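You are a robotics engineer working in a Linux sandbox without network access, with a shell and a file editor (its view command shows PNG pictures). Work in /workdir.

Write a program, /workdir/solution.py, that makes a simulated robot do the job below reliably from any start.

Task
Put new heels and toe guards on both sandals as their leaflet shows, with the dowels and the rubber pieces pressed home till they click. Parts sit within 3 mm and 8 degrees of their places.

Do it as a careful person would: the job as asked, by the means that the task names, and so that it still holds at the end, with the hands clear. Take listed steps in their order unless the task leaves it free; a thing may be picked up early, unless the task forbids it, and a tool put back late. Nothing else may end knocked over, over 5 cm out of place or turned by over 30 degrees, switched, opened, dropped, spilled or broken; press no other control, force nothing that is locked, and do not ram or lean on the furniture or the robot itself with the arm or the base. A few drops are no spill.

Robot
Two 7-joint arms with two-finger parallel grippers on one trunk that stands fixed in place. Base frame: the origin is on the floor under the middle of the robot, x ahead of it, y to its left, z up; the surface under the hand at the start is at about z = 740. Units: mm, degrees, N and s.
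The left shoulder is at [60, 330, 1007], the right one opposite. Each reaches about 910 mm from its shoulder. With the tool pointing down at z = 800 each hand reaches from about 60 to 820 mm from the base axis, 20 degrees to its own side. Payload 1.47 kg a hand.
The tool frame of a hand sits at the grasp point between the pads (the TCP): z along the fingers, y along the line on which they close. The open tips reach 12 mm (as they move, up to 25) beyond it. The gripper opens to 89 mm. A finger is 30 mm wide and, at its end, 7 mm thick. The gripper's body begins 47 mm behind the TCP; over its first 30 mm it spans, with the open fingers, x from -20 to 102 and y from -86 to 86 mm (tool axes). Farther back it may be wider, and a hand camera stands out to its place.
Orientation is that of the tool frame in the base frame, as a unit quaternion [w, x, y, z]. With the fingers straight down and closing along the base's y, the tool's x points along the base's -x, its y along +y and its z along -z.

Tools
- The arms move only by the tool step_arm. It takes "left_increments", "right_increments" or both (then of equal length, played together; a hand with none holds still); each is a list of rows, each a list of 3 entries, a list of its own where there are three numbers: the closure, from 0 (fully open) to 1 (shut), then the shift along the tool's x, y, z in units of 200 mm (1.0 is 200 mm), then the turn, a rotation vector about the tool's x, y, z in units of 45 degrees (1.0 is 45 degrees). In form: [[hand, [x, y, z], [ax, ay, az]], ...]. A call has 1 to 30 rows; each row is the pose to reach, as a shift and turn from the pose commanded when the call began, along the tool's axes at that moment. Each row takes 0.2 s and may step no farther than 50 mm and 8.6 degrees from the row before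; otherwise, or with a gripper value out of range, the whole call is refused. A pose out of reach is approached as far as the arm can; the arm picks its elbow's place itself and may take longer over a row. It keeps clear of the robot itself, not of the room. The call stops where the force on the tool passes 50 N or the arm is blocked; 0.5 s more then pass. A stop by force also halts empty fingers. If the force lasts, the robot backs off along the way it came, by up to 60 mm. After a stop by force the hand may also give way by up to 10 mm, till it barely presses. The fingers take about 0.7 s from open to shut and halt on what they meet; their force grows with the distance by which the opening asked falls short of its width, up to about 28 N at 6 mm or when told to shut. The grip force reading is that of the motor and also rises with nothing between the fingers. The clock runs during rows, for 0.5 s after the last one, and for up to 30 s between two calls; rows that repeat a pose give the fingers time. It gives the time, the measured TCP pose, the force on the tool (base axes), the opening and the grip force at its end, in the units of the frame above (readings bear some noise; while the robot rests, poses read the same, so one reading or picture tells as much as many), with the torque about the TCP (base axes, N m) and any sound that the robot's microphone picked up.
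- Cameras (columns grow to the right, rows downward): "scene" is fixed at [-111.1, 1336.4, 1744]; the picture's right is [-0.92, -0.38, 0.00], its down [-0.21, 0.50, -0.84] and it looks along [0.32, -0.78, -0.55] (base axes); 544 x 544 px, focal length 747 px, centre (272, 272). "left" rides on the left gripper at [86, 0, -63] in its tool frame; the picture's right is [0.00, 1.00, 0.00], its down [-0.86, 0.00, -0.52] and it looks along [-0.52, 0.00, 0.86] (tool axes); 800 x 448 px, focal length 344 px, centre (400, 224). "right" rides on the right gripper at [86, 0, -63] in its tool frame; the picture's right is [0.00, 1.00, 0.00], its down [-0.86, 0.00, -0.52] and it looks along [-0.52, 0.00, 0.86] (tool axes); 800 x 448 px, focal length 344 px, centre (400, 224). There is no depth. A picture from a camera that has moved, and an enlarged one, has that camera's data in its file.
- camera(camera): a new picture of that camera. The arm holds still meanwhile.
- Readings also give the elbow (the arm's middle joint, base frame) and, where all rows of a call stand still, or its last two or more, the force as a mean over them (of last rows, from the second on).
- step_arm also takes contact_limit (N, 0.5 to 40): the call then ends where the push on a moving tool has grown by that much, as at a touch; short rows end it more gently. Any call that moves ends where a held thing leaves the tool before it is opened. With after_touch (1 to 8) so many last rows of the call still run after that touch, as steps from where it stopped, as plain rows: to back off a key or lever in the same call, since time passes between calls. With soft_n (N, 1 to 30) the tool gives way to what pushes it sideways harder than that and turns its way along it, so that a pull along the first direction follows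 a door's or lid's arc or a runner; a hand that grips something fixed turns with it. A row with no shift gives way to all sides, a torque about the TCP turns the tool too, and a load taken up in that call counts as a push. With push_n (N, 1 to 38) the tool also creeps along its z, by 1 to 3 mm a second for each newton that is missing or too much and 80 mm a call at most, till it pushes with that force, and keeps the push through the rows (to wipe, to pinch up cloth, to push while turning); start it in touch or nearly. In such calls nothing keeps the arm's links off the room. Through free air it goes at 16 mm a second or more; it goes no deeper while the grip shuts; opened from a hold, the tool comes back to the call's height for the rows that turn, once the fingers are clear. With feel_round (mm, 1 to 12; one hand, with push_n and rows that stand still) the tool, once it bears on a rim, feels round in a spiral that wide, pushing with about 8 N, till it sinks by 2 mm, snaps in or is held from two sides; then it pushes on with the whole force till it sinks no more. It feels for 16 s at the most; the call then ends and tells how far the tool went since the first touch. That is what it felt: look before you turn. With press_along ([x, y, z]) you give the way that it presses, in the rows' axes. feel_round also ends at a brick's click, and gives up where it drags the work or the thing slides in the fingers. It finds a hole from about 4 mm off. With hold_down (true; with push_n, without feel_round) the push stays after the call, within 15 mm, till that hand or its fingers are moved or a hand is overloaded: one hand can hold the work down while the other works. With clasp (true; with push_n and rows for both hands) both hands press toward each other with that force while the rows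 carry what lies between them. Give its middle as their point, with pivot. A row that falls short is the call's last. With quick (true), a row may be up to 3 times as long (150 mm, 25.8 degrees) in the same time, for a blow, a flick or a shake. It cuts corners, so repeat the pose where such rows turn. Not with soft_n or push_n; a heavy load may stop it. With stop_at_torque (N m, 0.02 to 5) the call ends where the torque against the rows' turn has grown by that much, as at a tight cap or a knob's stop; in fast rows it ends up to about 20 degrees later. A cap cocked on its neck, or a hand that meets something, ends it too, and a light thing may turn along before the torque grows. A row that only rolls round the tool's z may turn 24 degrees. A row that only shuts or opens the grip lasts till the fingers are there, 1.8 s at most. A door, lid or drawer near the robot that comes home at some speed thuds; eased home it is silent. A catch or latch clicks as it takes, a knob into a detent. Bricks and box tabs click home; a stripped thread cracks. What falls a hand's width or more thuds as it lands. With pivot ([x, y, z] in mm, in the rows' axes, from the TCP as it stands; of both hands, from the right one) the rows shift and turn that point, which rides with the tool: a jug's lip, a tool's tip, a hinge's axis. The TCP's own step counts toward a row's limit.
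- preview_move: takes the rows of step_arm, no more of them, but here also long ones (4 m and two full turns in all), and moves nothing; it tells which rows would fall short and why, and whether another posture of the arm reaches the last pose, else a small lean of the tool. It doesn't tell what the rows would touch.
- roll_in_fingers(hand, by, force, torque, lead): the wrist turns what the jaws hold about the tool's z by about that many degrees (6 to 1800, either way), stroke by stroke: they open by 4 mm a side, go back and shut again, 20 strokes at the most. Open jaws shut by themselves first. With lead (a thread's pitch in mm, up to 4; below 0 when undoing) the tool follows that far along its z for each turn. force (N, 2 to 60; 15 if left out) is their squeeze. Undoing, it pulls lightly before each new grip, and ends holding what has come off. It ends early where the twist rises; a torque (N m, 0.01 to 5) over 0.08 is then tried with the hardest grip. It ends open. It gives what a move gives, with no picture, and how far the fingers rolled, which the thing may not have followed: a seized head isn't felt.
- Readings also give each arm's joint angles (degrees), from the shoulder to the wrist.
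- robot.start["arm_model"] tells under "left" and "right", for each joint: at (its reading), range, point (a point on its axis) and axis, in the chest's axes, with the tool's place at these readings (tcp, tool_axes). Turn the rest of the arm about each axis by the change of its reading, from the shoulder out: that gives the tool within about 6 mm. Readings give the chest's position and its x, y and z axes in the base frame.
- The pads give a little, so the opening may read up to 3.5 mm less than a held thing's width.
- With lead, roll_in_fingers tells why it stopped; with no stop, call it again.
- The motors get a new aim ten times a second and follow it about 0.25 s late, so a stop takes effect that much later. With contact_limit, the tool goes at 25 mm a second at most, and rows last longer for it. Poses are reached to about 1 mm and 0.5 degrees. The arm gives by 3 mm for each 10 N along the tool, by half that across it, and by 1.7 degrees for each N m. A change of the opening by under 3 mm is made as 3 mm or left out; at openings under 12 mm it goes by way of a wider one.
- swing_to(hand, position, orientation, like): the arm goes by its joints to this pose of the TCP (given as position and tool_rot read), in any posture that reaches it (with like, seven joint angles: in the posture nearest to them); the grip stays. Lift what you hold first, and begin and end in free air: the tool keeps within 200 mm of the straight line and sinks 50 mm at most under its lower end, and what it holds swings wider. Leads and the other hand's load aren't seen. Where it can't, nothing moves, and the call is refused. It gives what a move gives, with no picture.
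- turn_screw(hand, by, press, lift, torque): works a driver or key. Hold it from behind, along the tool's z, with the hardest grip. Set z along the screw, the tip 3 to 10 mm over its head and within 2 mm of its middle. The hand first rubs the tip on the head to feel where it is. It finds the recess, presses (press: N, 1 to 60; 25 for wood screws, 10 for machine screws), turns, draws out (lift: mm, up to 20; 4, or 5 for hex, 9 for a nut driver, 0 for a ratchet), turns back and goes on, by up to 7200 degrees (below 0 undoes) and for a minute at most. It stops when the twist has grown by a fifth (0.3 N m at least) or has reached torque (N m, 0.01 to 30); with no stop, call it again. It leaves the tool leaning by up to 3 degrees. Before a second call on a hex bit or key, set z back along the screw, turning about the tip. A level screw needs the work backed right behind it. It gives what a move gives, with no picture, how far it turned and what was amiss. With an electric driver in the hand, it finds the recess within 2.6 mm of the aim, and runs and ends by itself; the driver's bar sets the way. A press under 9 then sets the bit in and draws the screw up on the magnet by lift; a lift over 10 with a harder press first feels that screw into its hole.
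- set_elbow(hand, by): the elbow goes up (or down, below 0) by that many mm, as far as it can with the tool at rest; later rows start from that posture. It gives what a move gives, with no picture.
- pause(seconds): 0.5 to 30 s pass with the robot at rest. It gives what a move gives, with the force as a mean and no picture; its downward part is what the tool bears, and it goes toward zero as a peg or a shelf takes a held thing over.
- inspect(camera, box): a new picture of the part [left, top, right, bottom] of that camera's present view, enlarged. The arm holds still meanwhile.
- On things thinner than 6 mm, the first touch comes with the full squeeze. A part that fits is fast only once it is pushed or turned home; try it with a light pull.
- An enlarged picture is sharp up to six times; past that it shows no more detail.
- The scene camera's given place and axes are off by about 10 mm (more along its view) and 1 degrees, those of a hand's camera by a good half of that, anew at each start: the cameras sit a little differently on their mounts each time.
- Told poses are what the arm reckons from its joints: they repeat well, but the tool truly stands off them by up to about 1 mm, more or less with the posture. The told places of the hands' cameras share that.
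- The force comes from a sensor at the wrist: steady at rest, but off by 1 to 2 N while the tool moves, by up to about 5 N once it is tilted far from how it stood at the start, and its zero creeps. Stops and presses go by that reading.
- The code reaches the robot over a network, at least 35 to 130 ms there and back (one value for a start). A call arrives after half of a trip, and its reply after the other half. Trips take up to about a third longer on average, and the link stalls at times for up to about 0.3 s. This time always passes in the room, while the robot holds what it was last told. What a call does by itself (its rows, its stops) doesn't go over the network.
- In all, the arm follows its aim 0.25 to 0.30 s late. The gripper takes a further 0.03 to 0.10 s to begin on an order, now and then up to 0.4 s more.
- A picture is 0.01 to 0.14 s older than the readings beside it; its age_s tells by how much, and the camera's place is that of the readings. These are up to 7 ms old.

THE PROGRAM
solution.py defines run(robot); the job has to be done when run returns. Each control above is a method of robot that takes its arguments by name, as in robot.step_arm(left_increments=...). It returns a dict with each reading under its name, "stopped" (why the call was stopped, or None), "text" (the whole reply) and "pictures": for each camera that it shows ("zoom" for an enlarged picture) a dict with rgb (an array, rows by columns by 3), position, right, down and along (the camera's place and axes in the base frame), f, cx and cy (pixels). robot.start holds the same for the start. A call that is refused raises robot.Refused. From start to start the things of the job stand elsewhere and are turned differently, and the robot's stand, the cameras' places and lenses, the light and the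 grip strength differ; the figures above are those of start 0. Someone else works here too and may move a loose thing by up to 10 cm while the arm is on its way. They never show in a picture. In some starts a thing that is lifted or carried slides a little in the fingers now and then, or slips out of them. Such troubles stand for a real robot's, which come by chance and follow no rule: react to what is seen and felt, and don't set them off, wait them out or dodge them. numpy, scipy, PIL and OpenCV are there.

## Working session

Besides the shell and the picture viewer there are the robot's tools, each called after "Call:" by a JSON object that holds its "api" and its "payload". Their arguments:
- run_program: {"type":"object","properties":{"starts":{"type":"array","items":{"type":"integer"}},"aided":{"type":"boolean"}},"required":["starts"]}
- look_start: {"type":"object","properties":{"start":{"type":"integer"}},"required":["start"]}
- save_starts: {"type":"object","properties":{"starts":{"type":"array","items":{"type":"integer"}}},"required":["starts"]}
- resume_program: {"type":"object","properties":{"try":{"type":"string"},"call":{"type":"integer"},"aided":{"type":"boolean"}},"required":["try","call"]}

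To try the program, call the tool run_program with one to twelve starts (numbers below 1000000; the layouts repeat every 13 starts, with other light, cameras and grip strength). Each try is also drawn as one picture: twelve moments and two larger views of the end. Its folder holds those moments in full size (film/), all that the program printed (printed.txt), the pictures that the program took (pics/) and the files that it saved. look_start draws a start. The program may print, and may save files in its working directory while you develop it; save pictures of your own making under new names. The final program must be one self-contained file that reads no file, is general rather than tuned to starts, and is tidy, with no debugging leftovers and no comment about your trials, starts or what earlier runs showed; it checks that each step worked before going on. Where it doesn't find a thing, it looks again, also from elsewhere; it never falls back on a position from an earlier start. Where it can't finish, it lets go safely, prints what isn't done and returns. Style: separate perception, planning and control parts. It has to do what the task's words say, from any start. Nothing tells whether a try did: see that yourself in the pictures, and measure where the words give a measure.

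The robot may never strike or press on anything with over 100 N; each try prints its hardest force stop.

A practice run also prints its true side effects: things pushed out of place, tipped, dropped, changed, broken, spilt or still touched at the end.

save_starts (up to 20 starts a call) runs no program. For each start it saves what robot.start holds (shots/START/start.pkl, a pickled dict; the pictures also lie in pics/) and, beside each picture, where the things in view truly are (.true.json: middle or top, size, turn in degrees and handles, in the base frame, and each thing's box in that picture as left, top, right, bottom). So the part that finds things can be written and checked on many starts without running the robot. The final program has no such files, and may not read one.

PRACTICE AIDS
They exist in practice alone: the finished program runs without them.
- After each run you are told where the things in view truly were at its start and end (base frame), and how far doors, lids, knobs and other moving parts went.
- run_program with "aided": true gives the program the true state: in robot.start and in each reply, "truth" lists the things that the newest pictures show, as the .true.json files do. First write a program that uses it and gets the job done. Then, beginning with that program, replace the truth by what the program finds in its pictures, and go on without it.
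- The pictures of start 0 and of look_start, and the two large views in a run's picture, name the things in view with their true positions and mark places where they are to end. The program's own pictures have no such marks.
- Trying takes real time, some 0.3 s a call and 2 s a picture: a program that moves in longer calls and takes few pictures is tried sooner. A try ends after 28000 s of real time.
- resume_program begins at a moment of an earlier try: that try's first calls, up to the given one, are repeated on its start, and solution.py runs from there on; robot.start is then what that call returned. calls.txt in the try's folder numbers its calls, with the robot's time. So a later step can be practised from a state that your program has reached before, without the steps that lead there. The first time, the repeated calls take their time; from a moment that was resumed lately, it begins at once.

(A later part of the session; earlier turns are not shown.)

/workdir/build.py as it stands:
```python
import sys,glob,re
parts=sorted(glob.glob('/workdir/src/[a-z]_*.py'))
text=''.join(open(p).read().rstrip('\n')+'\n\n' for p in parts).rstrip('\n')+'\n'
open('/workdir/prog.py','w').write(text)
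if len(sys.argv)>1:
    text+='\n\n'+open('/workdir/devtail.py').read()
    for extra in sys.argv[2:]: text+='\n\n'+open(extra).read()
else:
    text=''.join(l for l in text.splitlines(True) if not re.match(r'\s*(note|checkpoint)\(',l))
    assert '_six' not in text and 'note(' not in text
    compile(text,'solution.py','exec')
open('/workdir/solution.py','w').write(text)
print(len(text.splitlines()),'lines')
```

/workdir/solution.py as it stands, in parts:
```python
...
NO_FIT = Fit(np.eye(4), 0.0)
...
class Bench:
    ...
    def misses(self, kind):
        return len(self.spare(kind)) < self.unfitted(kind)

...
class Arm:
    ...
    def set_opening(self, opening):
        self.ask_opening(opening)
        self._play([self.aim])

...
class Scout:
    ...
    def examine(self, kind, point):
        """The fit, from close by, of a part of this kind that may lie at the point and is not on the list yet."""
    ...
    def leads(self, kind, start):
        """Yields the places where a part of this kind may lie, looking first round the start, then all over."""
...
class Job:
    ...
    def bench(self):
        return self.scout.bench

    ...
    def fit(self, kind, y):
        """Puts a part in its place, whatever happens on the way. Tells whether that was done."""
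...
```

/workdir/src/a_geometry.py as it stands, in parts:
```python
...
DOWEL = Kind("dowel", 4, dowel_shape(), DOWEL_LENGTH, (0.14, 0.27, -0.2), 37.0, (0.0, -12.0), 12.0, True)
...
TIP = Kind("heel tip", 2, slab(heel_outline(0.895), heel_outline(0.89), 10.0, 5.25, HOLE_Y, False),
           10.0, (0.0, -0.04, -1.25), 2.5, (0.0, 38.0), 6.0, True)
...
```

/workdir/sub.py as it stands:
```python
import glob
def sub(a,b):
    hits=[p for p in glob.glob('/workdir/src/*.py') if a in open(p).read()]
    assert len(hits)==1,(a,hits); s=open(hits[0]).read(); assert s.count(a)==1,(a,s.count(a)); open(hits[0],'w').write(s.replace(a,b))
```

```bash
cd /workdir; cat src/d_control.py
```

```text
# =============================================================================
# Control
# =============================================================================

class Arm:
    """One arm with its gripper and camera. It keeps track of the pose last commanded, its aim."""

    SIDEWAYS_GIVE = 0.3  # mm for each N

    def __init__(self, robot, side, readings):
        self.robot, self.side, self.readings = robot, side, readings
        self.sign = 1 if side == "left" else -1
        self.reach = Reach(robot.start["arm_model"][side], robot.start["chest position"])
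        self.aim = self.pose
        self.closure = 1.0 - min(self.opening / FULL_OPENING, 1.0)
        self.held_width = None
        self.load = None  # the part in the fingers, with its pose in the tool's axes
        self.sounds = []
        self.mount = MOUNT
        self.stand = None
        self.idle_force = self.force

    @property
    def pose(self):
        w, x, y, z = self.readings[self.side + "_tool_rot"]
        pose = shift(*self.readings[self.side + "_position"])
        pose[:3, :3] = Rotation.from_quat([x, y, z, w]).as_matrix()
        return pose

    @property
    def force(self):
        return np.array(self.readings[self.side + "_wrist_force"], float)

    @property
    def push(self):
        return (self.force - self.idle_force)[2]

    @property
    def opening(self):
        return float(self.readings[self.side + "_grip_width"])

    @property
    def joints(self):
        return self.readings[self.side + "_joint angles"]

    def _path(self, start, goal, step):
        """Poses on the straight way to the goal; the wrist rolls the way round that keeps it within its range."""
        (yaw0, lean0), (yaw1, lean1) = yaw_and_lean(start), yaw_and_lean(goal)
        present = 180.0 + self.sign * self.joints[6]
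        rolled = present + wrap(self.reach.roll(self.aim) - present) if start is self.aim else self.reach.roll(start)
        sweep = wrap(self.reach.bearing(goal) - self.reach.bearing(start))
        roll = wrap(yaw1 - yaw0)
        if abs(roll) > 20.0 or not -20.0 < rolled + roll - sweep < 380.0:
            roll = self.reach.roll(goal) - rolled + sweep
        way, tipping = place_of(goal) - place_of(start), lean1 - lean0
        count = int(max(np.linalg.norm(way) / step, np.hypot(roll, np.linalg.norm(tipping)) / 7.0)) + 1
        return [shift(*(place_of(start) + t * way)) @ turn(z=yaw0 + t * roll) @ turn(*(lean0 + t * tipping)) @ DOWN
                for t in np.arange(1, count + 1) / count]

    def _order(self, control, **arguments):
        """Calls on the robot and takes in its reply. Tells whether the call ran to its end."""
        try:
            reply = control(**arguments)
        except self.robot.Refused as refusal:
            self.aim = self.pose
            raise OutOfReach(refusal) from None
        self.readings.update(reply)
        self.sounds += [line for line in reply["text"].splitlines() if line.startswith("heard")]
        if self.held_width and (self.opening < 0.5 * self.held_width or "left the tool" in (reply["stopped"] or "")):
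            self.ask_opening(self.held_width + 8.0)
            self.aim = self.pose
            raise Slipped(place_of(self.pose))
        return not reply["stopped"]

    def _play(self, poses, **options):
        """One call of step_arm. Tells whether it ran to its end."""
        start, back = self.aim, inverse(self.aim)
        rows = [[self.closure, (place_of(back @ pose) / 200).tolist(), (rotation_vector(back @ pose) / 45).tolist()]
                for pose in poses]
        self.aim = poses[-1]
        if self._order(self.robot.step_arm, **{self.side + "_increments": rows}, **options):
            return True
        way = place_of(poses[-1]) - place_of(start)
        done = np.dot(place_of(self.pose) - place_of(start), way) / max(np.dot(way, way), 1e-6)
        on_line = placed_at(start, place_of(start) + done * way)
        self.aim = on_line if poses_agree(on_line, self.pose, 1.5, 1.0) else self.pose
        return False

    def raise_elbow(self):
        """Brings the elbow back up where it has wandered off to the side on the arm's ways."""
        across = turn(z=self.reach.bearing(self.aim))[:3, 1]
        for _ in range(3):
            if abs(np.dot(self.readings[self.side + "_elbow"] - self.reach.shoulder, across)) > 75.0:
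                self._order(self.robot.set_elbow, hand=self.side, by=300)
                note("ELBOW", self.joints, _six(inverse(self.aim) @ self.pose))

    def swing(self, goal):
        """Goes by its joints to a pose high in free air, in its plainest posture."""
        joints = [-self.sign * self.reach.bearing(goal), 0, 0, 110, 0, 75, self.sign * (self.reach.roll(goal) - 180)]
        x, y, z, w = Rotation.from_matrix(goal[:3, :3]).as_quat().tolist()
        self._order(self.robot.swing_to, hand=self.side, position=place_of(goal).tolist(), orientation=[w, x, y, z],
                    like=[float(angle) for angle in joints])
        note("SWING", _six(inverse(goal) @ self.pose), self.joints)
        self.aim = goal if poses_agree(goal, self.pose, 2.0, 1.5) else self.pose
        self.idle_force = self.force

    def move(self, *goals, step=40.0, rest=0, touch=None):
        """Goes straight from goal to goal and rests for so many rows. Tells whether it got to the last.

        With touch it goes only till the push has grown by so many N.
        """
        path = [pose for start, goal in zip((self.aim,) + goals, goals) for pose in self._path(start, goal, step)]
        calls = [path[k:k + 22] for k in range(0, len(path), 22)]
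        calls[-1] += [path[-1]] * rest
        options = {} if touch is None else {"contact_limit": touch}
        return all(self._play(poses, **options) for poses in calls)

    def go(self, *goals, step=40.0, rest=4):
        """Goes through free air and makes sure that it has got there."""
        for _ in range(3):
            if not self.move(*goals, step=step, rest=rest) or np.linalg.norm(self.force - self.idle_force) > 6.0:
                raise Trouble("the %s hand met something on its way" % self.side)
            if not poses_agree(self.pose, goals[-1], 1.5, 1.0):
                self._play([self.aim] * 3)
            if poses_agree(self.pose, goals[-1], 2.0, 1.5):
                self.idle_force = self.force
                return
            note("SHORT", _six(inverse(goals[-1]) @ self.pose), self.joints)
            self.aim, goals = self.pose, goals[-1:]
        raise OutOfReach("the %s hand does not get to %s" % (self.side, np.round(place_of(goals[-1]))))

    def travel(self, goal, z, rest=4):
        """Goes up to the height z, across and down to the goal; it repeats the corners so as not to cut them."""
        over, onto = raised_to(self.aim, z), raised_to(goal, z)
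        slacks = [self.reach.slack(pose) for pose in [over] + self._path(over, onto, 40.0)]
        too_far = min(slacks) < min(slacks[0], slacks[-1], 25.0) - 3.0
        detour = [self.reach.drawn_in(pose, 40.0 - min(slacks)) for pose in (over, onto) if too_far]
        try:
            self.go(over, over, *detour, onto, onto, goal, rest=rest)
        except OutOfReach:
            self.aim = self.pose
            self.move(raised_to(self.aim, z), self.aloft(self.aim))
            self.swing(self.aloft(goal))
            self.go(onto, onto, goal, rest=rest)
        self.raise_elbow()

    def aloft(self, tool):
        """A pose like the tool's that is high in free air and well within reach."""
        high = raised_to(tool, TABLE_Z + SWING_HEIGHT)
        return self.reach.drawn_in(high, max(60.0 - self.reach.slack(high), 0.0))

    def ask_opening(self, opening):
        """The fingers go to this opening with the next move."""
        self.held_width = self.load = None
        self.closure = float(np.clip(1.0 - opening / FULL_OPENING, 0.0, 1.0))

    def set_opening(self, opening):
        self.ask_opening(opening)
        self._play([self.aim])

    def grip(self, width, opening):
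        """Shuts the fingers on a thing of about this width, or else opens them again."""
        self.set_opening(0.0)
        found = self.opening
        if not 0.94 * width - 4.2 < found < width + 3.0:
            self.set_opening(opening)
            raise Trouble("the fingers shut to %.1f mm, not to %.1f" % (found, width))
        self.held_width = found

    def let_go(self, play=10.0):
        self.set_opening(self.opening + play)

    def leave_load(self):
        """Lowers what it holds till that rests on something, and lets go."""
        lowest = carry(self.pose @ self.load.pose, self.load.kind.shape.corners)[:, 2].min()
        self.move(shift(z=TABLE_Z - 3.0 - lowest) @ self.pose, step=5.0, touch=3.0)
        self.let_go()
        self.rise(60.0)

    def _lower(self, line, step):
        """One step down the vertical through the pose. Tells whether the arm could follow.

        The arm strays as it gives under a load; the step undoes that, but yields to a push from the side.
        """
        unforced = shift(*-self.SIDEWAYS_GIVE * (self.force - self.idle_force)[:2]) @ self.pose
        stray = 0.8 * (line[:2, 3] - unforced[:2, 3])
        twist = 0.6 * rotation_vector(line @ inverse(self.pose))
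        aim = placed_at(turn(*twist) @ self.aim, place_of(self.aim) + (*stray, -step))
        return self.move(aim) and self.pose[2, 3] - aim[2, 3] < 5.0 + 1.2 * self.push

    def press(self, line, limit, depth, step=2.0):
        """Pushes down the vertical through the pose, till a click, the limit of force or that depth under it."""
        while not self.clicked and self.push < limit and self.height_over(line) > -depth:
            if not self._lower(line, step):
                return
        if self.clicked and self.push < limit:
            self._lower(line, 2.0)

    def height_over(self, pose):
        return self.pose[2, 3] - pose[2, 3]

    def ease(self, line):
        """Takes the load off, on the vertical through the pose."""
        self.move(placed_at(line, (*line[:2, 3], self.pose[2, 3] + 0.3)), step=4.0, rest=1)

    def rise(self, by):
        """Goes straight up from wherever it is, whatever it has touched."""
        self.move(shift(z=by) @ self.pose, step=12.0)
        self.idle_force = self.force

    @property
    def clicked(self):
        return any("snap" in sound or "click" in sound for sound in self.sounds)

    def look(self):
        picture = self.robot.camera(camera=self.side)["pictures"][self.side]
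        return View(picture, place_of(self.pose), self.opening, self.mount)


class Crew:
    """The two arms, which take turns over the stand."""

    def __init__(self, robot):
        readings = dict(robot.start)
        self.left, self.right = [Arm(robot, side, readings) for side in ("left", "right")]
        self.working = None

    @property
    def arms(self):
        """Both arms, the working one first."""
        return [self.right, self.left] if self.working is self.right else [self.left, self.right]

    def park(self, arm):
        rest = tool_pose((450, 500 * arm.sign, 1020), heading(arm.aim))
        if arm.reach.strain(rest) > 0:
            rest = tool_pose(place_of(rest), arm.reach.bearing(rest) + np.clip(arm.reach.roll(arm.aim), 45, 315))
        if not poses_agree(arm.aim, rest, 2.0, 2.0):
            arm.travel(rest, rest[2, 3], rest=0)

    def use(self, arm):
        """Gives this arm the room over the stand."""
        if arm is not self.working:
            self.park(self.right if arm is self.left else self.left)
            self.working = arm

    def hand_over(self, giver, handover):
        """The other hand takes the part from the giver in the air."""
        plan, taker = handover.plan, handover.plan.arm
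        self.working = None
        taker.ask_opening(plan.opening)
        for arm, tool in ((giver, handover.giving), (taker, handover.taking)):
            arm.travel(standby_pose(arm, tool), tool[2, 3], rest=0)
        taker.go(handover.taking @ shift(z=-PARTING), rest=0)
        giver.go(handover.giving @ shift(z=-PARTING), handover.giving, step=25.0)
        arrived = taker.move(handover.taking, step=5.0, touch=4.0)
        if not (arrived or poses_agree(taker.pose, handover.taking, 2.5, 3.0)):
            raise Trouble("the hands are in each other's way")
        giver.move(giver.aim)
        taker.grip(plan.width, plan.opening)
        taker.load = Part(giver.load.kind, plan.held)
        giver.let_go(14.0)
        self.straighten(giver)
        self.straighten(taker)

    def straighten(self, arm):
        """Draws a hand that has met the other one back, and turns its fingers down again."""
        arm.move(arm.aim @ shift(z=-PARTING * (abs(arm.aim[1, 3]) < 60.0)), step=15.0)
        arm.idle_force = arm.force
        arm.go(standby_pose(arm, placed_at(arm.aim, (*MEETING[:2], TABLE_Z + MEETING[2]))), rest=0)
        arm.raise_elbow()

    def disengage(self):
        """Takes the hands out of whatever they were at when a step failed."""
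        for arm in sorted(self.arms, key=lambda arm: arm.load is not None):
            if arm.load is None:
                arm.move(arm.aim, rest=2)
            if arm.aim[2, 3] < TABLE_Z + TRAVEL_HEIGHT:
                arm.rise(min(60.0, TABLE_Z + TRAVEL_HEIGHT - arm.aim[2, 3]))
            elif self.working is None and abs(arm.aim[1, 3]) < STANDBY_Y - 5.0:
                self.straighten(arm)
```

```bash
cd /workdir; cat src/e_scout.py
```

```text
# =============================================================================
# Finding things
# =============================================================================

VANTAGES = list(product((-110.0, 30.0, 160.0), (-180.0, 0.0, 190.0)))  # on the stand's axes
ROUND_VIEWS = ((0, 15, 0), (0, -15, 40), (90, -10, -50), (180, 10, -30), (180, -25, 40), (270, -10, 50))


class Scout:
    """Moves the hands' cameras about and keeps the picture of the bench up to date."""

    def __init__(self, robot, crew):
        self.robot, self.crew = robot, crew
        self.bench = None
        self.close_looks = 0

    def use(self, arm):
        """Gives this arm the room, and goes by the stand as its camera has measured it."""
        self.crew.use(arm)
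        if arm.stand is not None:
            self.bench.stand = arm.stand

    def locate_stand(self):
        for arm in self.crew.arms:
            view = View(self.robot.start["pictures"][arm.side], place_of(arm.pose), arm.opening, MOUNT)
            stand = find_stand(view, TABLE_Z)
            if stand is not None:
                return stand
        return self.search_stand()

    def search_stand(self):
        for x, y in product((400, 500, 300), (0, -120, 120)):
            arm = self.crew.left if y > 0 else self.crew.right
            self.crew.use(arm)
            arm.travel(looking_down((x, y, TABLE_Z + 380), 0), TABLE_Z + SWING_HEIGHT)
            stand = find_stand(arm.look(), TABLE_Z)
            if stand is not None:
                return stand
        raise Trouble("the sandals' stand is not to be seen")

    def calibrate(self, arm):
        """Looks at the heel holes from all sides to learn where the camera sits and the stand stands."""
        self.crew.use(arm)
        for turned in (0, 15, -15):
            sightings = []
            for yaw, pitch, aside in ROUND_VIEWS:
                tool = tool_pose(place_of(self.bench.stand), (yaw + turned * (yaw > 0)) * arm.sign, pitch)
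                arm.go(tool @ shift(0, aside * arm.sign, -120))
                view = arm.look()
                sightings.append((view, find_holes(view, self.bench.stand, 35.0)))
            if sum(bool(holes) for _, holes in sightings) >= 5:
                mount, stand, misfit = calibrate(sightings, self.bench.stand)
                note("CAL", arm.side, [len(h) for _, h in sightings], _six(inverse(MOUNT) @ mount), _six(stand), misfit)
                if misfit < 0.4:
                    arm.mount, arm.stand, self.bench.stand = mount, stand, stand
                    return
            self.bench.stand = self.search_stand()
            self.crew.use(arm)
        raise Trouble("the %s camera does not show the heel holes clearly" % arm.side)

    def look_from(self, arm, tool):
        self.use(arm)
        arm.ask_opening(FULL_OPENING)
        arm.travel(tool, self.bench.travel_z)
        return arm.look()

    def on_stand(self, x, y, height):
        """The point at this height over the table, for a place given on the stand's axes."""
        return carry(self.bench.stand, (x, y, height - SEAT_HEIGHT))

    def take_stock(self, view, kinds, middle, reach):
        """Brings the list of loose things up to date for the area that reaches so far in x and y from the middle."""
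        bench = self.bench
        area = (middle[0] - reach[0], middle[0] + reach[0], middle[1] - reach[1], middle[1] + reach[1])
        for kind in kinds:
            fits = find_loose(view, kind, bench.table_z, area, bench.fixed_solids())
            beliefs = [(fit.support, Part(kind, fit.pose)) for fit in fits]
            for part in bench.spare(kind):
                if all(gap(part.pose, fit.pose) > 25 for fit in fits):
                    missed = np.all(np.abs(part.middle - middle)[:2] < reach) and view.shows(part.middle[None])[0]
                    beliefs.append((0.75 if missed else 0.85, part))
            beliefs.sort(key=lambda belief: -belief[0])
            bench.forget(kind)
            bench.loose += [part for _, part in beliefs[:bench.unfitted(kind)]]
            note("STOCK", kind.name, [(np.round(_six(f.pose)[[0, 1, 5]], 1).tolist(), round(f.support, 2)) for f in fits], len(beliefs))

    def survey_side(self, arm):
        view = self.look_from(arm, looking_down(self.on_stand(50, 180 * arm.sign, 300), 270 * arm.sign))
        self.take_stock(view, FLAT_KINDS, self.on_stand(50, 200 * arm.sign, 0), (250, 100))
        return view

    def survey_dowels(self):
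        """Finds the dowels' block, and looks which of its holes hold a dowel."""
        bench = self.bench
        bench.forget(RACK, DOWEL)
        for x, y in [(-110, 0)] + VANTAGES:
            point = self.on_stand(x, y, 280)
            if x < 0 and y == 0:
                outlook = self.crew.left, looking_down(point, 0)
            else:
                outlook = plan_view(bench, self.crew.arms, point)
            if outlook:
                self.take_stock(self.look_from(*outlook), [RACK], point, (110, 160))
            if bench.spare(RACK):
                break
        for rack in bench.spare(RACK):
            view = self.look_from(*plan_rack_look(bench, self.crew.arms, rack))
            fits = find_dowels(view, rack.pose)
            note("DOWELS", [round(f.support, 2) for f in fits])
            bench.loose += [Part(DOWEL, slot) for slot, fit in zip(slots_of(rack.pose), fits) if fit.support > 0.5]

    def get_bearings(self):
        self.bench = Bench(self.locate_stand())
        views = []
        for arm in (self.crew.right, self.crew.left):
            self.calibrate(arm)
            views.append(self.survey_side(arm))
        self.bench.leaflet = find_leaflet(views, self.bench.stand)
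        self.bench.tape = find_tape(views[1], self.bench.stand)
        note("LEAFLET", _six(self.bench.leaflet), "tape", self.bench.tape)
        self.survey_dowels()

    def look_closely(self, point):
        """Views of the point from two sides, and each time from others; none if no camera gets there."""
        self.close_looks += 1
        arm, tools = plan_close_looks(self.bench, self.crew.arms, point, 11.0 * self.close_looks) or (None, ())
        return [self.look_from(arm, tool) for tool in tools]

    def examine(self, kind, point):
        """The fit, from close by, of a part of this kind that may lie at the point and is not on the list yet."""
        bench = self.bench
        solids = bench.solids()
        views = [view.behind(solids) for view in self.look_closely(point)]
        if not views:
            return NO_FIT
        fit = fit_fallen(views, kind, point, bench.table_points(15.0))
        part = bench.settled(kind, fit.pose)
        sunk = carry(part.pose, kind.shape.corners)[:, 2].min() < bench.table_z - 3.0
        inside = min(solid.distance(part.middle[None]) for solid in solids) < 0.0
        known = any(np.linalg.norm(part.middle - other.middle) < 9.0 for other in bench.loose + bench.fitted
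                    if other.kind is kind)
        note("EXAMINE", kind.name, point, part.middle, "tilt", tilt_of(part.pose), fit.support, inside or sunk, known)
        if sunk or inside or known:
            return NO_FIT
        return Fit(part.pose, fit.support - 0.1 * bench.is_beyond_tape(part.middle))

    def leads(self, kind, start):
        """Yields the places where a part of this kind may lie, looking first round the start, then all over."""
        bench = self.bench
        points = [self.on_stand(x, y, 300) for x, y in VANTAGES]
        points.sort(key=lambda point: np.linalg.norm((point - start)[:2]))
        known = [part.middle for part in bench.loose + bench.fitted if part.kind is not RACK]
        leads = []
        followed = []
        for number, point in enumerate([np.r_[start[:2], points[0][2]]] + points):
            outlook = plan_view(bench, self.crew.arms, point)
            if outlook:
                view = self.look_from(*outlook)
                if number == 0:
                    others = [other for other in FLAT_KINDS + (RACK,) if other is not kind]
                    self.take_stock(view, others, point, (130, 130))
                for fit in spot_fallen(view.behind(bench.solids()), kind, bench.tiles(), bench.table_points(15.0)):
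                    middle = carry(fit.pose, kind.shape.middle)
                    doubt = 0.0005 * np.linalg.norm((middle - start)[:2]) + 0.1 * bench.is_beyond_tape(middle)
                    if all(view.seeming_gap(middle, other) > 10.0 for other in known):
                        leads.append((fit.support - doubt, middle))
            for _ in range(2):
                leads = [lead for lead in leads
                         if all(np.linalg.norm((lead[1] - other) * (1, 1, 0.3)) > 14.0 for other in followed)]
                promise, middle = max(leads, key=lambda lead: lead[0], default=(0.0, None))
                note("LEAD", number, promise, middle)
                if promise > max(0.55 - 0.05 * number, 0.3):
                    followed.append(middle)
                    yield middle

    def search(self, kind, start):
        """Looks for a part of this kind that is not where it should be, and adds the best find to the list."""
        bench = self.bench
        if kind is DOWEL:
            self.survey_dowels()
        best = NO_FIT
        for point in self.leads(kind, start) if bench.misses(kind) else ():
            best = max(best, self.examine(kind, point), key=lambda fit: fit.support)
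            if best.support > 0.62:
                break
        if best.support > 0.52:
            bench.loose.append(Part(kind, best.pose))

    def sight(self, view, part):
        """The part as it lies now; None if it is gone from there."""
        bench, kind = self.bench, part.kind
        view = view.behind(bench.solids(but=part))
        if bench.is_ready(part) and kind is DOWEL:
            fit, needed = fit_standing_dowel(view, part.pose, RACK.height - RACK_FLOOR, 3.0), 0.5
            fit = Fit(placed_at(part.pose, (*carry(fit.pose, (0, 0, 45))[:2], part.pose[2, 3])), fit.support)
        elif bench.is_ready(part):
            fit, needed = fit_either_way(view, kind, placed_at(part.pose, (*part.pose[:2, 3], bench.table_z))), 0.6
        else:
            level = shift(*part.middle)
            fit, needed = fit_shape(view, kind.shape, part.pose, (1.5, 1.5, 0.2, 0, 0, 2), 2.0, level), 0.4
        note("SIGHT", kind.name, _six(fit.pose), fit.support)
        return Part(kind, fit.pose) if fit.support > needed else None
```

```bash
cd /workdir; cat src/f_job.py
```

```text
# =============================================================================
# The job
# =============================================================================

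STEPS = [(DOWEL, y) for y in HOLE_PLACES[:, 1]] + [(kind, y) for kind in FLAT_KINDS for y in SANDAL_Y]
NUDGES = ((0, 0), (0, 0), (0, 1.3), (0, -1.3), (1.3, 0), (-1.3, 0))
ATTEMPTS = 12
ASKEW = 3.5  # a part that lies farther off its site is not on its dowels or pins


class Job:
    def __init__(self, robot):
        self.crew = Crew(robot)
        self.scout = Scout(robot, self.crew)
        self.left_over = list(STEPS)
        self.last_seen = None  # where a part was before it went missing

    @property
    def bench(self):
        return self.scout.bench

    # ----- getting a part into the hand

    def choose(self, kind, site):
        """The part to take next and the plan for it; one that lies badly is seen to first."""
        bench, arms = self.bench, self.crew.arms
        ready = [part for part in bench.spare(kind) if bench.is_ready(part)]
        for part in bench.spare(kind):
            plan = part not in ready and plan_rescue(bench, arms, part)
            if plan:
                return plan, part
        for planner in (partial(plan_transfer, site=site), plan_rescue):
            options = [(plan, part) for part in ready for plan in [planner(bench, arms, part)] if plan]
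            if options:
                return min(options, key=lambda option: option[0].cost + 0.4 * arms.index(option[0].arm))
        raise NotToBeHad("no %s is to be seen where a hand can take it" % kind.name)

    def take(self, plan, part):
        """Looks once more at the part and picks it up."""
        bench, arm = self.bench, plan.arm
        self.scout.use(arm)
        arm.ask_opening(plan.opening)
        arm.travel(look_pose(bench, plan, part), bench.travel_z)
        found = self.scout.sight(arm.look(), part)
        bench.loose.remove(part)
        self.last_seen = part.middle
        if found is None:
            raise Trouble("the %s is no longer where it was" % part.kind.name)
        if not poses_agree(found.pose, part.pose, 15.0, 30.0):
            bench.loose.append(found)
            raise Trouble("the %s lies otherwise than it seemed" % part.kind.name)
        tool = found.pose @ inverse(plan.held)
        bench.snags.append(tool)
        before = shift(*40.0 * way_in(tool)) @ tool
        arm.go(raised_to(before, arm.aim[2, 3]), rest=0)
        if not arm.move(before, tool, step=5.0, touch=4.0) and arm.height_over(tool) > 2.0:
            raise Trouble("something is in the fingers' way to the %s" % part.kind.name)
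        arm.grip(plan.width, plan.opening)
        arm.load = Part(part.kind, inverse(arm.pose) @ found.pose)
        self.last_seen = None
        arm.go(shift(z=25.0) @ arm.aim, step=10.0, rest=0)
        bench.snags.pop()

    def hold_of(self, arm):
        """Looks how the part sits in the fingers, and gives that as a plan without a target."""
        arm.go(raised_to(arm.aim, self.bench.table_z + 170.0))
        fit = fit_held(arm.look(), arm.load.kind, arm.load.pose)
        note("HOLD", _six(inverse(arm.load.pose) @ fit.pose), fit.support)
        if fit.support > 0.45:
            arm.load.pose = fit.pose
        return Plan(arm, arm.load.pose, arm.held_width, None, None, 0.0)

    def set_right(self, arm):
        """Gets the part in the fingers right side up, by way of the other hand if need be. Returns the hold on it."""
        kind, hold = arm.load.kind, self.hold_of(arm)
        if upright_hold(kind, hold.held) is None:
            handover = plan_handover(self.crew.arms, hold, kind)
            if handover is None:
                raise Trouble("the other hand cannot take the %s over" % kind.name)
            note("HANDOVER", arm.side, yaw_and_lean(handover.giving), yaw_and_lean(handover.taking), handover.plan.width, handover.plan.cost)
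            self.crew.hand_over(arm, handover)
            hold = self.hold_of(handover.plan.arm)
            self.scout.use(hold.arm)
        held = upright_hold(kind, hold.held)
        hold.arm.load.pose = hold.held if held is None else held
        return hold._replace(held=hold.arm.load.pose)

    def lay_down(self, hold, site):
        """Leaves the part in the fingers on a free spot of the table."""
        arm, kind = hold.arm, hold.arm.load.kind
        self.scout.use(arm)
        target = plan_laying(self.bench, self.crew.arms, hold, kind, site)
        note("LAY", _six(target))
        tool = target @ inverse(hold.held)
        arm.travel(shift(z=50.0) @ tool, tool[2, 3] + CARRYING_HEIGHT, rest=0)
        arm.move(shift(z=-6.0) @ tool, step=5.0, touch=3.0)
        arm.ease(tool)
        arm.let_go()
        part = Part(kind, target)
        if self.bench.is_ready(part):
            self.bench.loose.append(part)
        else:
            self.last_seen = part.middle
        arm.rise(50.0)

    def fetch(self, kind, site):
        """Takes a part and returns the plan for it; or None if it could only be laid out to be taken better."""
        if self.bench.misses(kind) and (self.last_seen is not None or not self.bench.spare(kind)):
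            self.scout.search(kind, place_of(site) if self.last_seen is None else self.last_seen)
        self.last_seen = None
        plan, part = self.choose(kind, site)
        note("PLAN", kind.name, plan.arm.side, part.middle, yaw_and_lean(part.pose @ inverse(plan.held)), plan.width, plan.cost, plan.target is None)
        self.take(plan, part)
        if plan.target is not None:
            return plan
        hold = self.set_right(plan.arm)
        if kind is DOWEL:
            plan = plan_placing(self.bench, hold, kind, site, self.bench.solids())
            if plan.cost < np.inf:
                return plan
        self.lay_down(hold, site)
        return None

    # ----- putting it in its place

    def aim_at(self, view, kind, y):
        """Where a part of this kind has to enter, from the hole, dowels or pins that the view shows."""
        site = self.bench.site(kind, y)
        if kind is DOWEL:
            return fit_hole(view, site)
        if kind is GUARD:
            return fit_pins(view, site)
        hidden = DOWEL_LENGTH - kind.entry
        fits = [fit_standing_dowel(view, self.bench.site(DOWEL, y + side * HOLE_Y), hidden, 4.0) for side in (1, -1)]
        tops = [top_of(fit.pose) for fit in fits]
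        note("TOPS", [carry(inverse(site), top).round(2).tolist() for top in tops], [round(f.support, 2) for f in fits])
        pose = shift(*np.mean(tops, 0)[:2], site[2, 3]) @ turn(z=azimuth(tops[0] - tops[1]) - 90.0)
        return Fit(pose, min(fit.support for fit in fits))

    def line_up(self, arm, spin, y):
        """Looks at the part in the fingers and at its place. Returns how it is held and where it has to go."""
        kind = arm.load.kind
        site = self.bench.site(kind, y)
        tool = site @ spin @ inverse(arm.load.pose)
        back = turn(z=heading(tool))[:3, 0] * (15.0 if kind is DOWEL else 45.0)
        stance = shift(*back) @ shift(z=DOWEL_LENGTH + 20.0 if kind is DOWEL else kind.entry + 25.0) @ tool
        arm.travel(stance, stance[2, 3] + (5.0 if gap(arm.aim, tool) > 20.0 else 0.0))
        view = arm.look()
        grip = fit_held(view, kind, arm.load.pose)
        target = self.aim_at(view.behind([Part(kind, view.tool @ grip.pose).solid]), kind, y)
        note("HELD", _six(inverse(arm.load.pose) @ grip.pose), grip.support, "TARGET", _six(inverse(site) @ target.pose), target.support)
        if not poses_agree(grip.pose, arm.load.pose, 3.0, 4.0):
            arm.load.pose = grip.pose
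        return grip.pose, target.pose if target.support > 0.55 else site

    def enter(self, arm, tool):
        """Lowers the part into its hole or onto its dowels or pins. Tells whether it went in."""
        kind = arm.load.kind
        inside = max(kind.entry - 8.0, 0.0)
        arm.go(raised_to(tool, arm.aim[2, 3]), shift(z=kind.entry + 12.0) @ tool, step=15.0, rest=2)
        arm.sounds.clear()
        note("GOAL", _six(tool), "entry z", tool[2, 3] + kind.entry)
        arm.move(shift(z=inside) @ tool, step=3.0, touch=3.0)
        touched = arm.height_over(tool)
        arm.press(tool, 7.0, 6.0 if kind in RUBBER_KINDS else -inside - 1.0, step=1.5)
        height = arm.height_over(tool)
        note("ENTER", kind.name, touched, height, arm.push)
        if kind is DOWEL:  # it sinks a little under a light push once it is in the hole
            return height < max(touched - 2.2, inside + 1.0)
        return arm.clicked or -1.5 < height < inside + 4.5

    def push_on(self, arm, held, tool):
        """Pushes the part down as far as the fingers' grip allows. Tells whether it is safe to let go."""
        kind = arm.load.kind
        if not kind.clicks:
            arm.move(shift(z=-2.0) @ tool, step=3.0, touch=4.0)
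            arm.press(tool, 18.0, -1.5)
        else:
            arm.press(tool, 26.0, 2.5)
        note("END", arm.clicked, arm.height_over(tool), arm.push)
        home = arm.clicked if kind.clicks else abs(arm.height_over(tool)) < 1.6
        arm.ease(tool)
        if home:
            return True
        view = arm.look()
        x, y, z = place_of(view.tool @ fit_held(view, kind, held).pose) - place_of(tool @ held)
        note("UNSURE", x, y, z)
        return np.hypot(x, y) < 3.5 and z < (7.5 if kind is DOWEL else 4.8)

    def set_on(self, arm, spin, y):
        """Puts the part in the fingers in its place and lets go. Tells whether it clicked."""
        kind = arm.load.kind
        sag = 0.0  # a picture tells distance poorly: by so much the part hangs lower than it seems
        for nudge in NUDGES:
            held, target = self.line_up(arm, spin, y)
            sight = carry(held, kind.shape.middle) - place_of(arm.mount)
            held = shift(*sag * sight / -np.dot(arm.aim[2, :3], sight)) @ held
            tool = target @ shift(*nudge) @ spin @ inverse(held)
            if self.enter(arm, tool):
                if kind in HEEL_KINDS:  # the dowels have play and follow
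                    tool = self.bench.site(kind, y) @ spin @ inverse(held)
                if self.push_on(arm, held, tool):
                    arm.let_go()
                    arm.rise(55.0)
                    return arm.clicked
            elif abs(arm.height_over(tool) - kind.entry - 0.5) > 1.3:
                sag = np.clip(sag + arm.height_over(tool) - kind.entry - 0.5, -6.0, 6.0)
            note("BLOCKED", arm.height_over(tool), arm.force - arm.idle_force, sag)
            arm.ease(tool)
            arm.rise(max(kind.entry - arm.height_over(tool), 0.0) + 15.0)
        raise Trouble("the %s does not go on" % kind.name)

    def inspect(self, views, kind, y):
        """How far, sideways and in height, the views show a part off its site; None if they show none there."""
        site = self.bench.site(kind, y)
        fit = max((fit_on_site(view, kind, site) for view in views), key=lambda fit: fit.support, default=NO_FIT)
        note("INSPECT", kind.name, _six(inverse(site) @ fit.pose), fit.support)
        height = fit.pose[2, 3] - site[2, 3]
        return (gap(fit.pose, site), height) if fit.support > 0.6 and height > -2.0 else None

    def press_home(self, kind, y):
        """Presses on the part with the finger tips, and makes sure that it ends at its height."""
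        top = carry(self.bench.site(kind, y), (0, 0, kind.height))
        opening = 0.0 if kind.clicks else 20.0
        arm, tool = plan_press(self.bench, self.crew.arms, top, opening)
        self.scout.use(arm)
        arm.ask_opening(opening)
        arm.travel(shift(z=kind.entry + 15.0) @ tool, top[2] + kind.entry + 45.0)
        arm.sounds.clear()
        note("PRESS", _six(tool))
        arm.move(shift(z=-3.0) @ tool, step=3.0, touch=3.0)
        arm.press(tool, 38.0 if kind.clicks else 20.0, 3.5, step=3.0)
        height = arm.height_over(tool)
        note("END", arm.clicked, height, arm.push)
        arm.ease(tool)
        arm.rise(kind.entry + 30.0)
        if not (arm.clicked or abs(height) < 2.2):
            raise Trouble("the %s is %.1f mm off its height" % (kind.name, height))

    # ----- the steps

    def clear_hands(self, site):
        """Frees the hands after a step has failed."""
        self.crew.disengage()
        for arm in self.crew.arms:
            try:
                if arm.load is not None:
                    self.lay_down(self.hold_of(arm), site)
            finally:
                if arm.load is not None:
                    self.last_seen = carry(arm.pose @ arm.load.pose, arm.load.kind.shape.middle)
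                    arm.leave_load()

    def fell_into_place(self, kind, y):
        """Tells whether the part that has slipped came down on its site; if so it is pressed home."""
        site = self.bench.site(kind, y)
        if gap(shift(*self.last_seen), site) > 35.0:
            return False
        off = self.inspect(self.scout.look_closely(carry(site, (0, 0, kind.height))), kind, y)
        if off is None or off[0] > ASKEW:
            return False
        self.press_home(kind, y)
        return True

    def attempt(self, kind, y):
        """One go at putting a part in its place. Tells whether it is there now."""
        site = self.bench.site(kind, y)
        plan = self.fetch(kind, site)
        if plan is None:
            return False
        clicked = self.set_on(plan.arm, placed_at(inverse(site) @ plan.target, (0, 0, 0)), y)
        self.last_seen = place_of(site)
        off = self.inspect([plan.arm.look()], kind, y)
        if off and (clicked if kind.clicks else off[1] < 2.5 and off[0] < ASKEW):
            return True
        if off and off[0] > ASKEW:
            raise Trouble("the %s lies askew" % kind.name)
        self.press_home(kind, y)
        return True

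    def fit(self, kind, y):
        """Puts a part in its place, whatever happens on the way. Tells whether that was done."""
        site = self.bench.site(kind, y)
        attempts, mishap = ATTEMPTS, None
        while attempts > 0:
            attempts -= 1
            try:
                if mishap:
                    self.clear_hands(site)
                if (isinstance(mishap, Slipped) and self.fell_into_place(kind, y)) or self.attempt(kind, y):
                    self.bench.fitted.append(Part(kind, site))
                    self.last_seen = None
                    return True
                mishap = None
            except SETBACKS as trouble:
                note("TROUBLE", repr(trouble))
                print("%s: %s" % (name_of(kind, y), trouble))
                mishap = trouble
                if isinstance(trouble, Slipped):
                    self.last_seen = trouble.place
                if isinstance(trouble, NotToBeHad):
                    self.bench.forget(kind)
                    attempts -= ATTEMPTS // 3
                checkpoint(self)
        self.clear_hands(site)
        self.last_seen = None
        return False

    def has_to_wait(self, kind, y):
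        """Tells whether something that belongs under the part is not on yet."""
        earlier = self.left_over[:self.left_over.index((kind, y))]
        return kind in HEEL_KINDS and any(other_y * y > 0 for _, other_y in earlier)

    def work(self):
        """Goes through the steps that are left, in the leaflet's order."""
        for kind, y in list(self.left_over):
            checkpoint(self)
            if not self.has_to_wait(kind, y) and self.fit(kind, y):
                self.left_over.remove((kind, y))

    def review(self):
        """Makes sure, by a last look and in doubt by touch, that the rubber pieces are still home."""
        bench = self.bench
        outlook = plan_view(bench, self.crew.arms, self.scout.on_stand(85, 0, 330))
        views = [self.scout.look_from(*outlook)] if outlook else []
        for kind, y in product(RUBBER_KINDS, SANDAL_Y):
            off = self.inspect(views, kind, y)
            if (kind, y) in self.left_over or (off and off[0] < ASKEW and off[1] < 3.5):
                continue
            try:
                self.press_home(kind, y)
            except Trouble as trouble:
                print("%s: %s" % (name_of(kind, y), trouble))
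                self.crew.disengage()
                site = bench.site(kind, y)
                bench.fitted = [part for part in bench.fitted if part.kind is not kind or gap(part.pose, site) > 25.0]
                self.left_over.append((kind, y))

    def withdraw(self):
        """Leaves the hands empty and clear of everything."""
        steps = [] if self.bench is None else [partial(self.clear_hands, self.bench.stand)]
        for step in steps + [partial(self.crew.park, arm) for arm in self.crew.arms]:
            try:
                step()
            except SETBACKS as trouble:
                print(trouble)


def name_of(kind, y):
    return "%s on the %s sandal" % (kind.name, "left" if y > 0 else "right")


def run(robot):
    job = Job(robot)
    try:
        job.scout.get_bearings()
        job.work()
        job.review()
        job.work()
    except SETBACKS as trouble:
        print(trouble)
    job.withdraw()
    print("Not done: " + ", ".join(name_of(*step) for step in job.left_over) if job.left_over else "All parts are on.")
```

```bash
cd /workdir; cat t33.py; python3 t33.py 2>&1 | tail -40; grep -n "\.grip(" src/*.py; grep -n "^TIP\|^DOWEL\|^LIFT\|^BLOCK\|^GUARD\|^RACK\|_KINDS =" src/*.py
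```

```text
from off import *
import re,ast
T={};F={}
for d in sorted(glob.glob('runs/02[0-9]_start*')):
    try: r=Run(d.split('/')[-1])
    except Exception: continue
    truth={n:rep['truth'] for n,_,_,rep in r.log['calls'] if rep.get('truth')}
    n=0
    for l in open(d+'/trace.txt'):
        m=re.match(r'\s+#(\d+)',l)
        if m: n=int(m.group(1))
        m=re.match(r'EXAMINE (\D+) (\[.*?\]) (\[.*?\]) tilt (\S+) (\S+) (\S+) ?(\S*)',l)
        if m:
            name=m.group(1); mid=np.array(ast.literal_eval(m.group(3))); sup=float(m.group(5)); rej=m.group(6)=='True' or m.group(7)=='True'
            if rej: continue
            k=max([q for q in truth if q<=n]); 
            ds=[np.linalg.norm(np.array(t['centre'])-mid) for t in truth[k] if t['name']==name]
            (T if ds and min(ds)<8 else F).setdefault(name,[]).append(sup)
for name in T: print(name,'\n true ',sorted(T[name])[:14],len(T[name]),'\n false',sorted(F.get(name,[]))[::-1][:14],len(F.get(name,[])))
heel lift 
 true  [0.85, 0.86, 0.86, 0.86, 0.87, 0.88, 0.88, 0.88, 0.89, 0.89, 0.89, 0.9, 0.91, 0.91] 17 
 false [0.48, 0.48, 0.44, 0.41, 0.4, 0.39, 0.37, 0.37, 0.36, 0.35, 0.35, 0.32, 0.31, 0.3] 16
heel block 
 true  [0.55, 0.6, 0.69, 0.69, 0.7, 0.73, 0.77, 0.82, 0.83, 0.83, 0.87, 0.87, 0.88, 0.88] 16 
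 false [0.35, 0.34, 0.34, 0.34, 0.33, 0.33, 0.33, 0.32, 0.32, 0.29, 0.29, 0.27, 0.27, 0.26] 24
heel tip 
 true  [0.59, 0.66, 0.69, 0.81, 0.83, 0.84, 0.84, 0.85, 0.85, 0.86, 0.86, 0.86, 0.87, 0.87] 24 
 false [0.57, 0.56, 0.56, 0.55, 0.55, 0.54, 0.54, 0.53, 0.51, 0.51, 0.5, 0.47, 0.46, 0.46] 22
toe guard 
 true  [0.54, 0.6, 0.61, 0.65, 0.67, 0.8, 0.82, 0.85, 0.85, 0.86, 0.87, 0.87, 0.88, 0.88] 20 
 false [] 0
dowel 
 true  [0.66, 0.7, 0.71, 0.74, 0.76, 0.79, 0.79, 0.81, 0.83, 0.83, 0.84, 0.86, 0.89, 0.91] 15 
 false [0.54, 0.53, 0.52, 0.52, 0.52, 0.51, 0.51, 0.51, 0.5, 0.48, 0.48, 0.47, 0.46, 0.46] 22
src/d_control.py:260:        taker.grip(plan.width, plan.opening)
src/f_job.py:59:        arm.grip(plan.width, plan.opening)
src/a_geometry.py:324:DOWEL_LENGTH = 56.0
src/a_geometry.py:325:RACK_FLOOR = 5.0
src/a_geometry.py:326:RACK_SLOTS = (-67.5, -22.5, 22.5, 67.5)
src/a_geometry.py:334:DOWEL = Kind("dowel", 4, dowel_shape(), DOWEL_LENGTH, (0.14, 0.27, -0.2), 37.0, (0.0, -12.0), 12.0, True)
src/a_geometry.py:335:LIFT = Kind("heel lift", 2, slab(heel_outline(1.02), heel_outline(1.0), 8.0, 5.5, HOLE_Y, True),
src/a_geometry.py:337:BLOCK = Kind("heel block", 2, slab(heel_outline(1.0), heel_outline(0.895), 30.0, 5.5, HOLE_Y, True),
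src/a_geometry.py:339:TIP = Kind("heel tip", 2, slab(heel_outline(0.895), heel_outline(0.89), 10.0, 5.25, HOLE_Y, False),
src/a_geometry.py:341:GUARD = Kind("toe guard", 2, slab(guard_outline(1.0), guard_outline(1.0), 10.0, 3.25, PIN_Y, False),
src/a_geometry.py:343:RACK = Kind("dowel block", 1, Shape([box(-85, 85, -22, 22, 0, 22)], [face_line(rectangle(-85, 85, -22, 22), 22)]),
src/a_geometry.py:345:FLAT_KINDS = (LIFT, BLOCK, TIP, GUARD)
src/a_geometry.py:346:HEEL_KINDS = (LIFT, BLOCK, TIP)
src/a_geometry.py:347:RUBBER_KINDS = (TIP, GUARD)
```

```bash
cd /workdir; cp -r src old/src_027; python3 - <<'E'
from sub import sub
sub('''        self.set_opening(0.0)
        found = self.opening
''','''        self.set_opening(width - 11.0 if width > 20.0 else 0.0)  # empty fingers reach lower as they shut
        found = self.opening
''')
sub('''        self.held_width = found

''','''        self.held_width, self.closure = found, 1.0

''')
sub('''        best = NO_FIT
        for point in self.leads(kind, start) if bench.misses(kind) else ():
            best = max(best, self.examine(kind, point), key=lambda fit: fit.support)
            if best.support > 0.62:
                break
        if best.support > 0.52:
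''','''        best = NO_FIT
        needed = {TIP: 0.575, DOWEL: 0.55}.get(kind, 0.52)  # shadows and edges mimic a dark or a thin part more easily
        for point in self.leads(kind, start) if bench.misses(kind) else ():
            best = max(best, self.examine(kind, point), key=lambda fit: fit.support)
            if best.support > needed + 0.08:
                break
        if best.support > needed:
''')
E
sed -n 295,387p src/a_geometry.py; python3 build.py; python3 lint.py; awk 'length>120' solution.py
```

```text
def rod(profile, y=0.0):
    return np.vstack([at_height(circle(radius, 0, y), z) for z, radius in profile])


@lru_cache(maxsize=None)
def dowel_shape(hidden=0.0):
    """A dowel of which the lowest part is hidden in a hole."""
    foot = [(hidden, 5.0)] if hidden else [(0.0, 3.3), (1.5, 5.0)]
    lines = [face_line(circle(3.3), DOWEL_LENGTH, closeness=0.5)]
    lines += [] if hidden else [face_line(circle(3.3), 0, -1, closeness=0.5)]
    return Shape([rod(foot + [(DOWEL_LENGTH - 2.5, 5.0), (DOWEL_LENGTH, 3.3)])], lines, spacing=1.2)


def sandal_solids(y):
    """A sandal on its last, filled out down to the table."""
    sections = [(28, 27, 0), (55, 27, 13), (80, 33, 30), (105, 42, 37), (135, 45, 37), (160, 41, 37), (185, 30, 37),
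                (200, 19, 37), (209, 5, 37)]
    solids = [prism(heel_outline(1.05) + (0, y), -SEAT_HEIGHT, 0)]
    for stretch in (sections[0:2], sections[1:4], sections[3:]):
        rim = np.array([(x, y + side * half, z) for x, half, z in stretch for side in (1, -1)])
        solids.append(prism(rim[:, :2], -SEAT_HEIGHT, rim[:, 2]))
    return solids


TABLE_Z = 740.0
SEAT_HEIGHT = 75.0
SANDAL_Y = (60.0, -60.0)
HOLE_Y = 11.0
PIN_Y, PIN_LENGTH = 12.0, 6.0
DOWEL_LENGTH = 56.0
RACK_FLOOR = 5.0
RACK_SLOTS = (-67.5, -22.5, 22.5, 67.5)
PLATE = box(-40, 131, -116, 116, -SEAT_HEIGHT, 8 - SEAT_HEIGHT)
STAND_SOLIDS = [PLATE] + [solid for y in SANDAL_Y for solid in sandal_solids(y)]

# tint: red over green, green over blue and brightness, as logarithms and against the table.
# grip: how high over the underside the finger tips hold it. site: its x and z on the stand.
# entry: how high over its site it meets its hole, dowels or pins.
Kind = namedtuple("Kind", "name number shape height tint grip site entry clicks")
DOWEL = Kind("dowel", 4, dowel_shape(), DOWEL_LENGTH, (0.14, 0.27, -0.2), 37.0, (0.0, -12.0), 12.0, True)
LIFT = Kind("heel lift", 2, slab(heel_outline(1.02), heel_outline(1.0), 8.0, 5.5, HOLE_Y, True),
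            8.0, (0.04, 0.12, 0.03), 1.5, (0.0, 0.0), 44.0, False)
BLOCK = Kind("heel block", 2, slab(heel_outline(1.0), heel_outline(0.895), 30.0, 5.5, HOLE_Y, True),
             30.0, (0.26, 0.13, -0.65), 11.0, (0.0, 8.0), 36.0, False)
TIP = Kind("heel tip", 2, slab(heel_outline(0.895), heel_outline(0.89), 10.0, 5.25, HOLE_Y, False),
           10.0, (0.0, -0.04, -1.25), 2.5, (0.0, 38.0), 6.0, True)
GUARD = Kind("toe guard", 2, slab(guard_outline(1.0), guard_outline(1.0), 10.0, 3.25, PIN_Y, False),
             10.0, (0.49, 0.93, -0.58), 2.5, (174.0, 37.5), PIN_LENGTH, True)
RACK = Kind("dowel block", 1, Shape([box(-85, 85, -22, 22, 0, 22)], [face_line(rectangle(-85, 85, -22, 22), 22)]),
            22.0, DOWEL.tint, None, None, None, False)
FLAT_KINDS = (LIFT, BLOCK, TIP, GUARD)
HEEL_KINDS = (LIFT, BLOCK, TIP)
RUBBER_KINDS = (TIP, GUARD)

HOLE = Shape(lines=[face_line(circle(5.25), 0)], spacing=0.8)
HOLE_PLACES = np.array([(0.0, y + side * HOLE_Y, 0.0) for y in SANDAL_Y for side in (1, -1)])
HOLES = Shape(lines=[face_line(circle(5.25, 0, y), 0) for _, y, _ in HOLE_PLACES], spacing=1.5)
BLIND_HOLES = {TIP.name: Shape(lines=hole_lines(5.25, HOLE_Y, 0, -1)),
               GUARD.name: Shape(lines=hole_lines(3.25, PIN_Y, 0, -1))}
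SEAT = Shape(lines=hole_lines(5.25, HOLE_Y, 0) + [face_line(heel_outline(1.015)[1:], 0, closed=False)])
PINS = Shape([rod([(0, 3.0), (PIN_LENGTH - 1, 3.0), (PIN_LENGTH, 2.0)], y) for y in (PIN_Y, -PIN_Y)],
             hole_lines(2.0, PIN_Y, PIN_LENGTH), spacing=0.8)
LEAFLET = Shape(lines=[(np.array([(141, 210, 265), (0, 210, 0), (0, -210, 0), (141, -210, 265)], float),
                        (-0.88, 0, 0.47), False, 1.0)], spacing=6.0)
LEAFLET_SOLID = np.array([(x, y, z) for x, z in ((-4, 0), (137, 268), (195, 0)) for y in (-214, 214)], float)


def slots_of(rack):
    return [rack @ shift(x, 0, RACK_FLOOR) for x in RACK_SLOTS]


def turned_over(kind, pose):
    return pose @ shift(z=kind.height) @ turn(x=180)


def same_poses(kind, pose):
    """The poses that are as good as this one: a dowel's two ends are alike."""
    return [pose, turned_over(kind, pose)] if kind is DOWEL else [pose]


class Part:
    """A thing of the job and where it is believed to be."""

    def __init__(self, kind, pose):
        self.kind, self.pose = kind, pose

    @property
    def middle(self):
        return carry(self.pose, self.kind.shape.middle)

    @property
    def solid(self):
        return Solid(carry(self.pose, self.kind.shape.corners))
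2265 lines
once: []
```

```bash
cd /workdir; python3 -c "
import solution as s
print({s.TIP: 0.575, s.DOWEL: 0.55}.get(s.TIP,0.52), {s.TIP: 0.575, s.DOWEL: 0.55}.get(s.LIFT,0.52))"; cp solution.py old/final_028.py; cp -r src old/src_028; grep -n "open(\|pickle\|truth\|note(\|checkpoint" solution.py
```

```text
0.575 0.52
```

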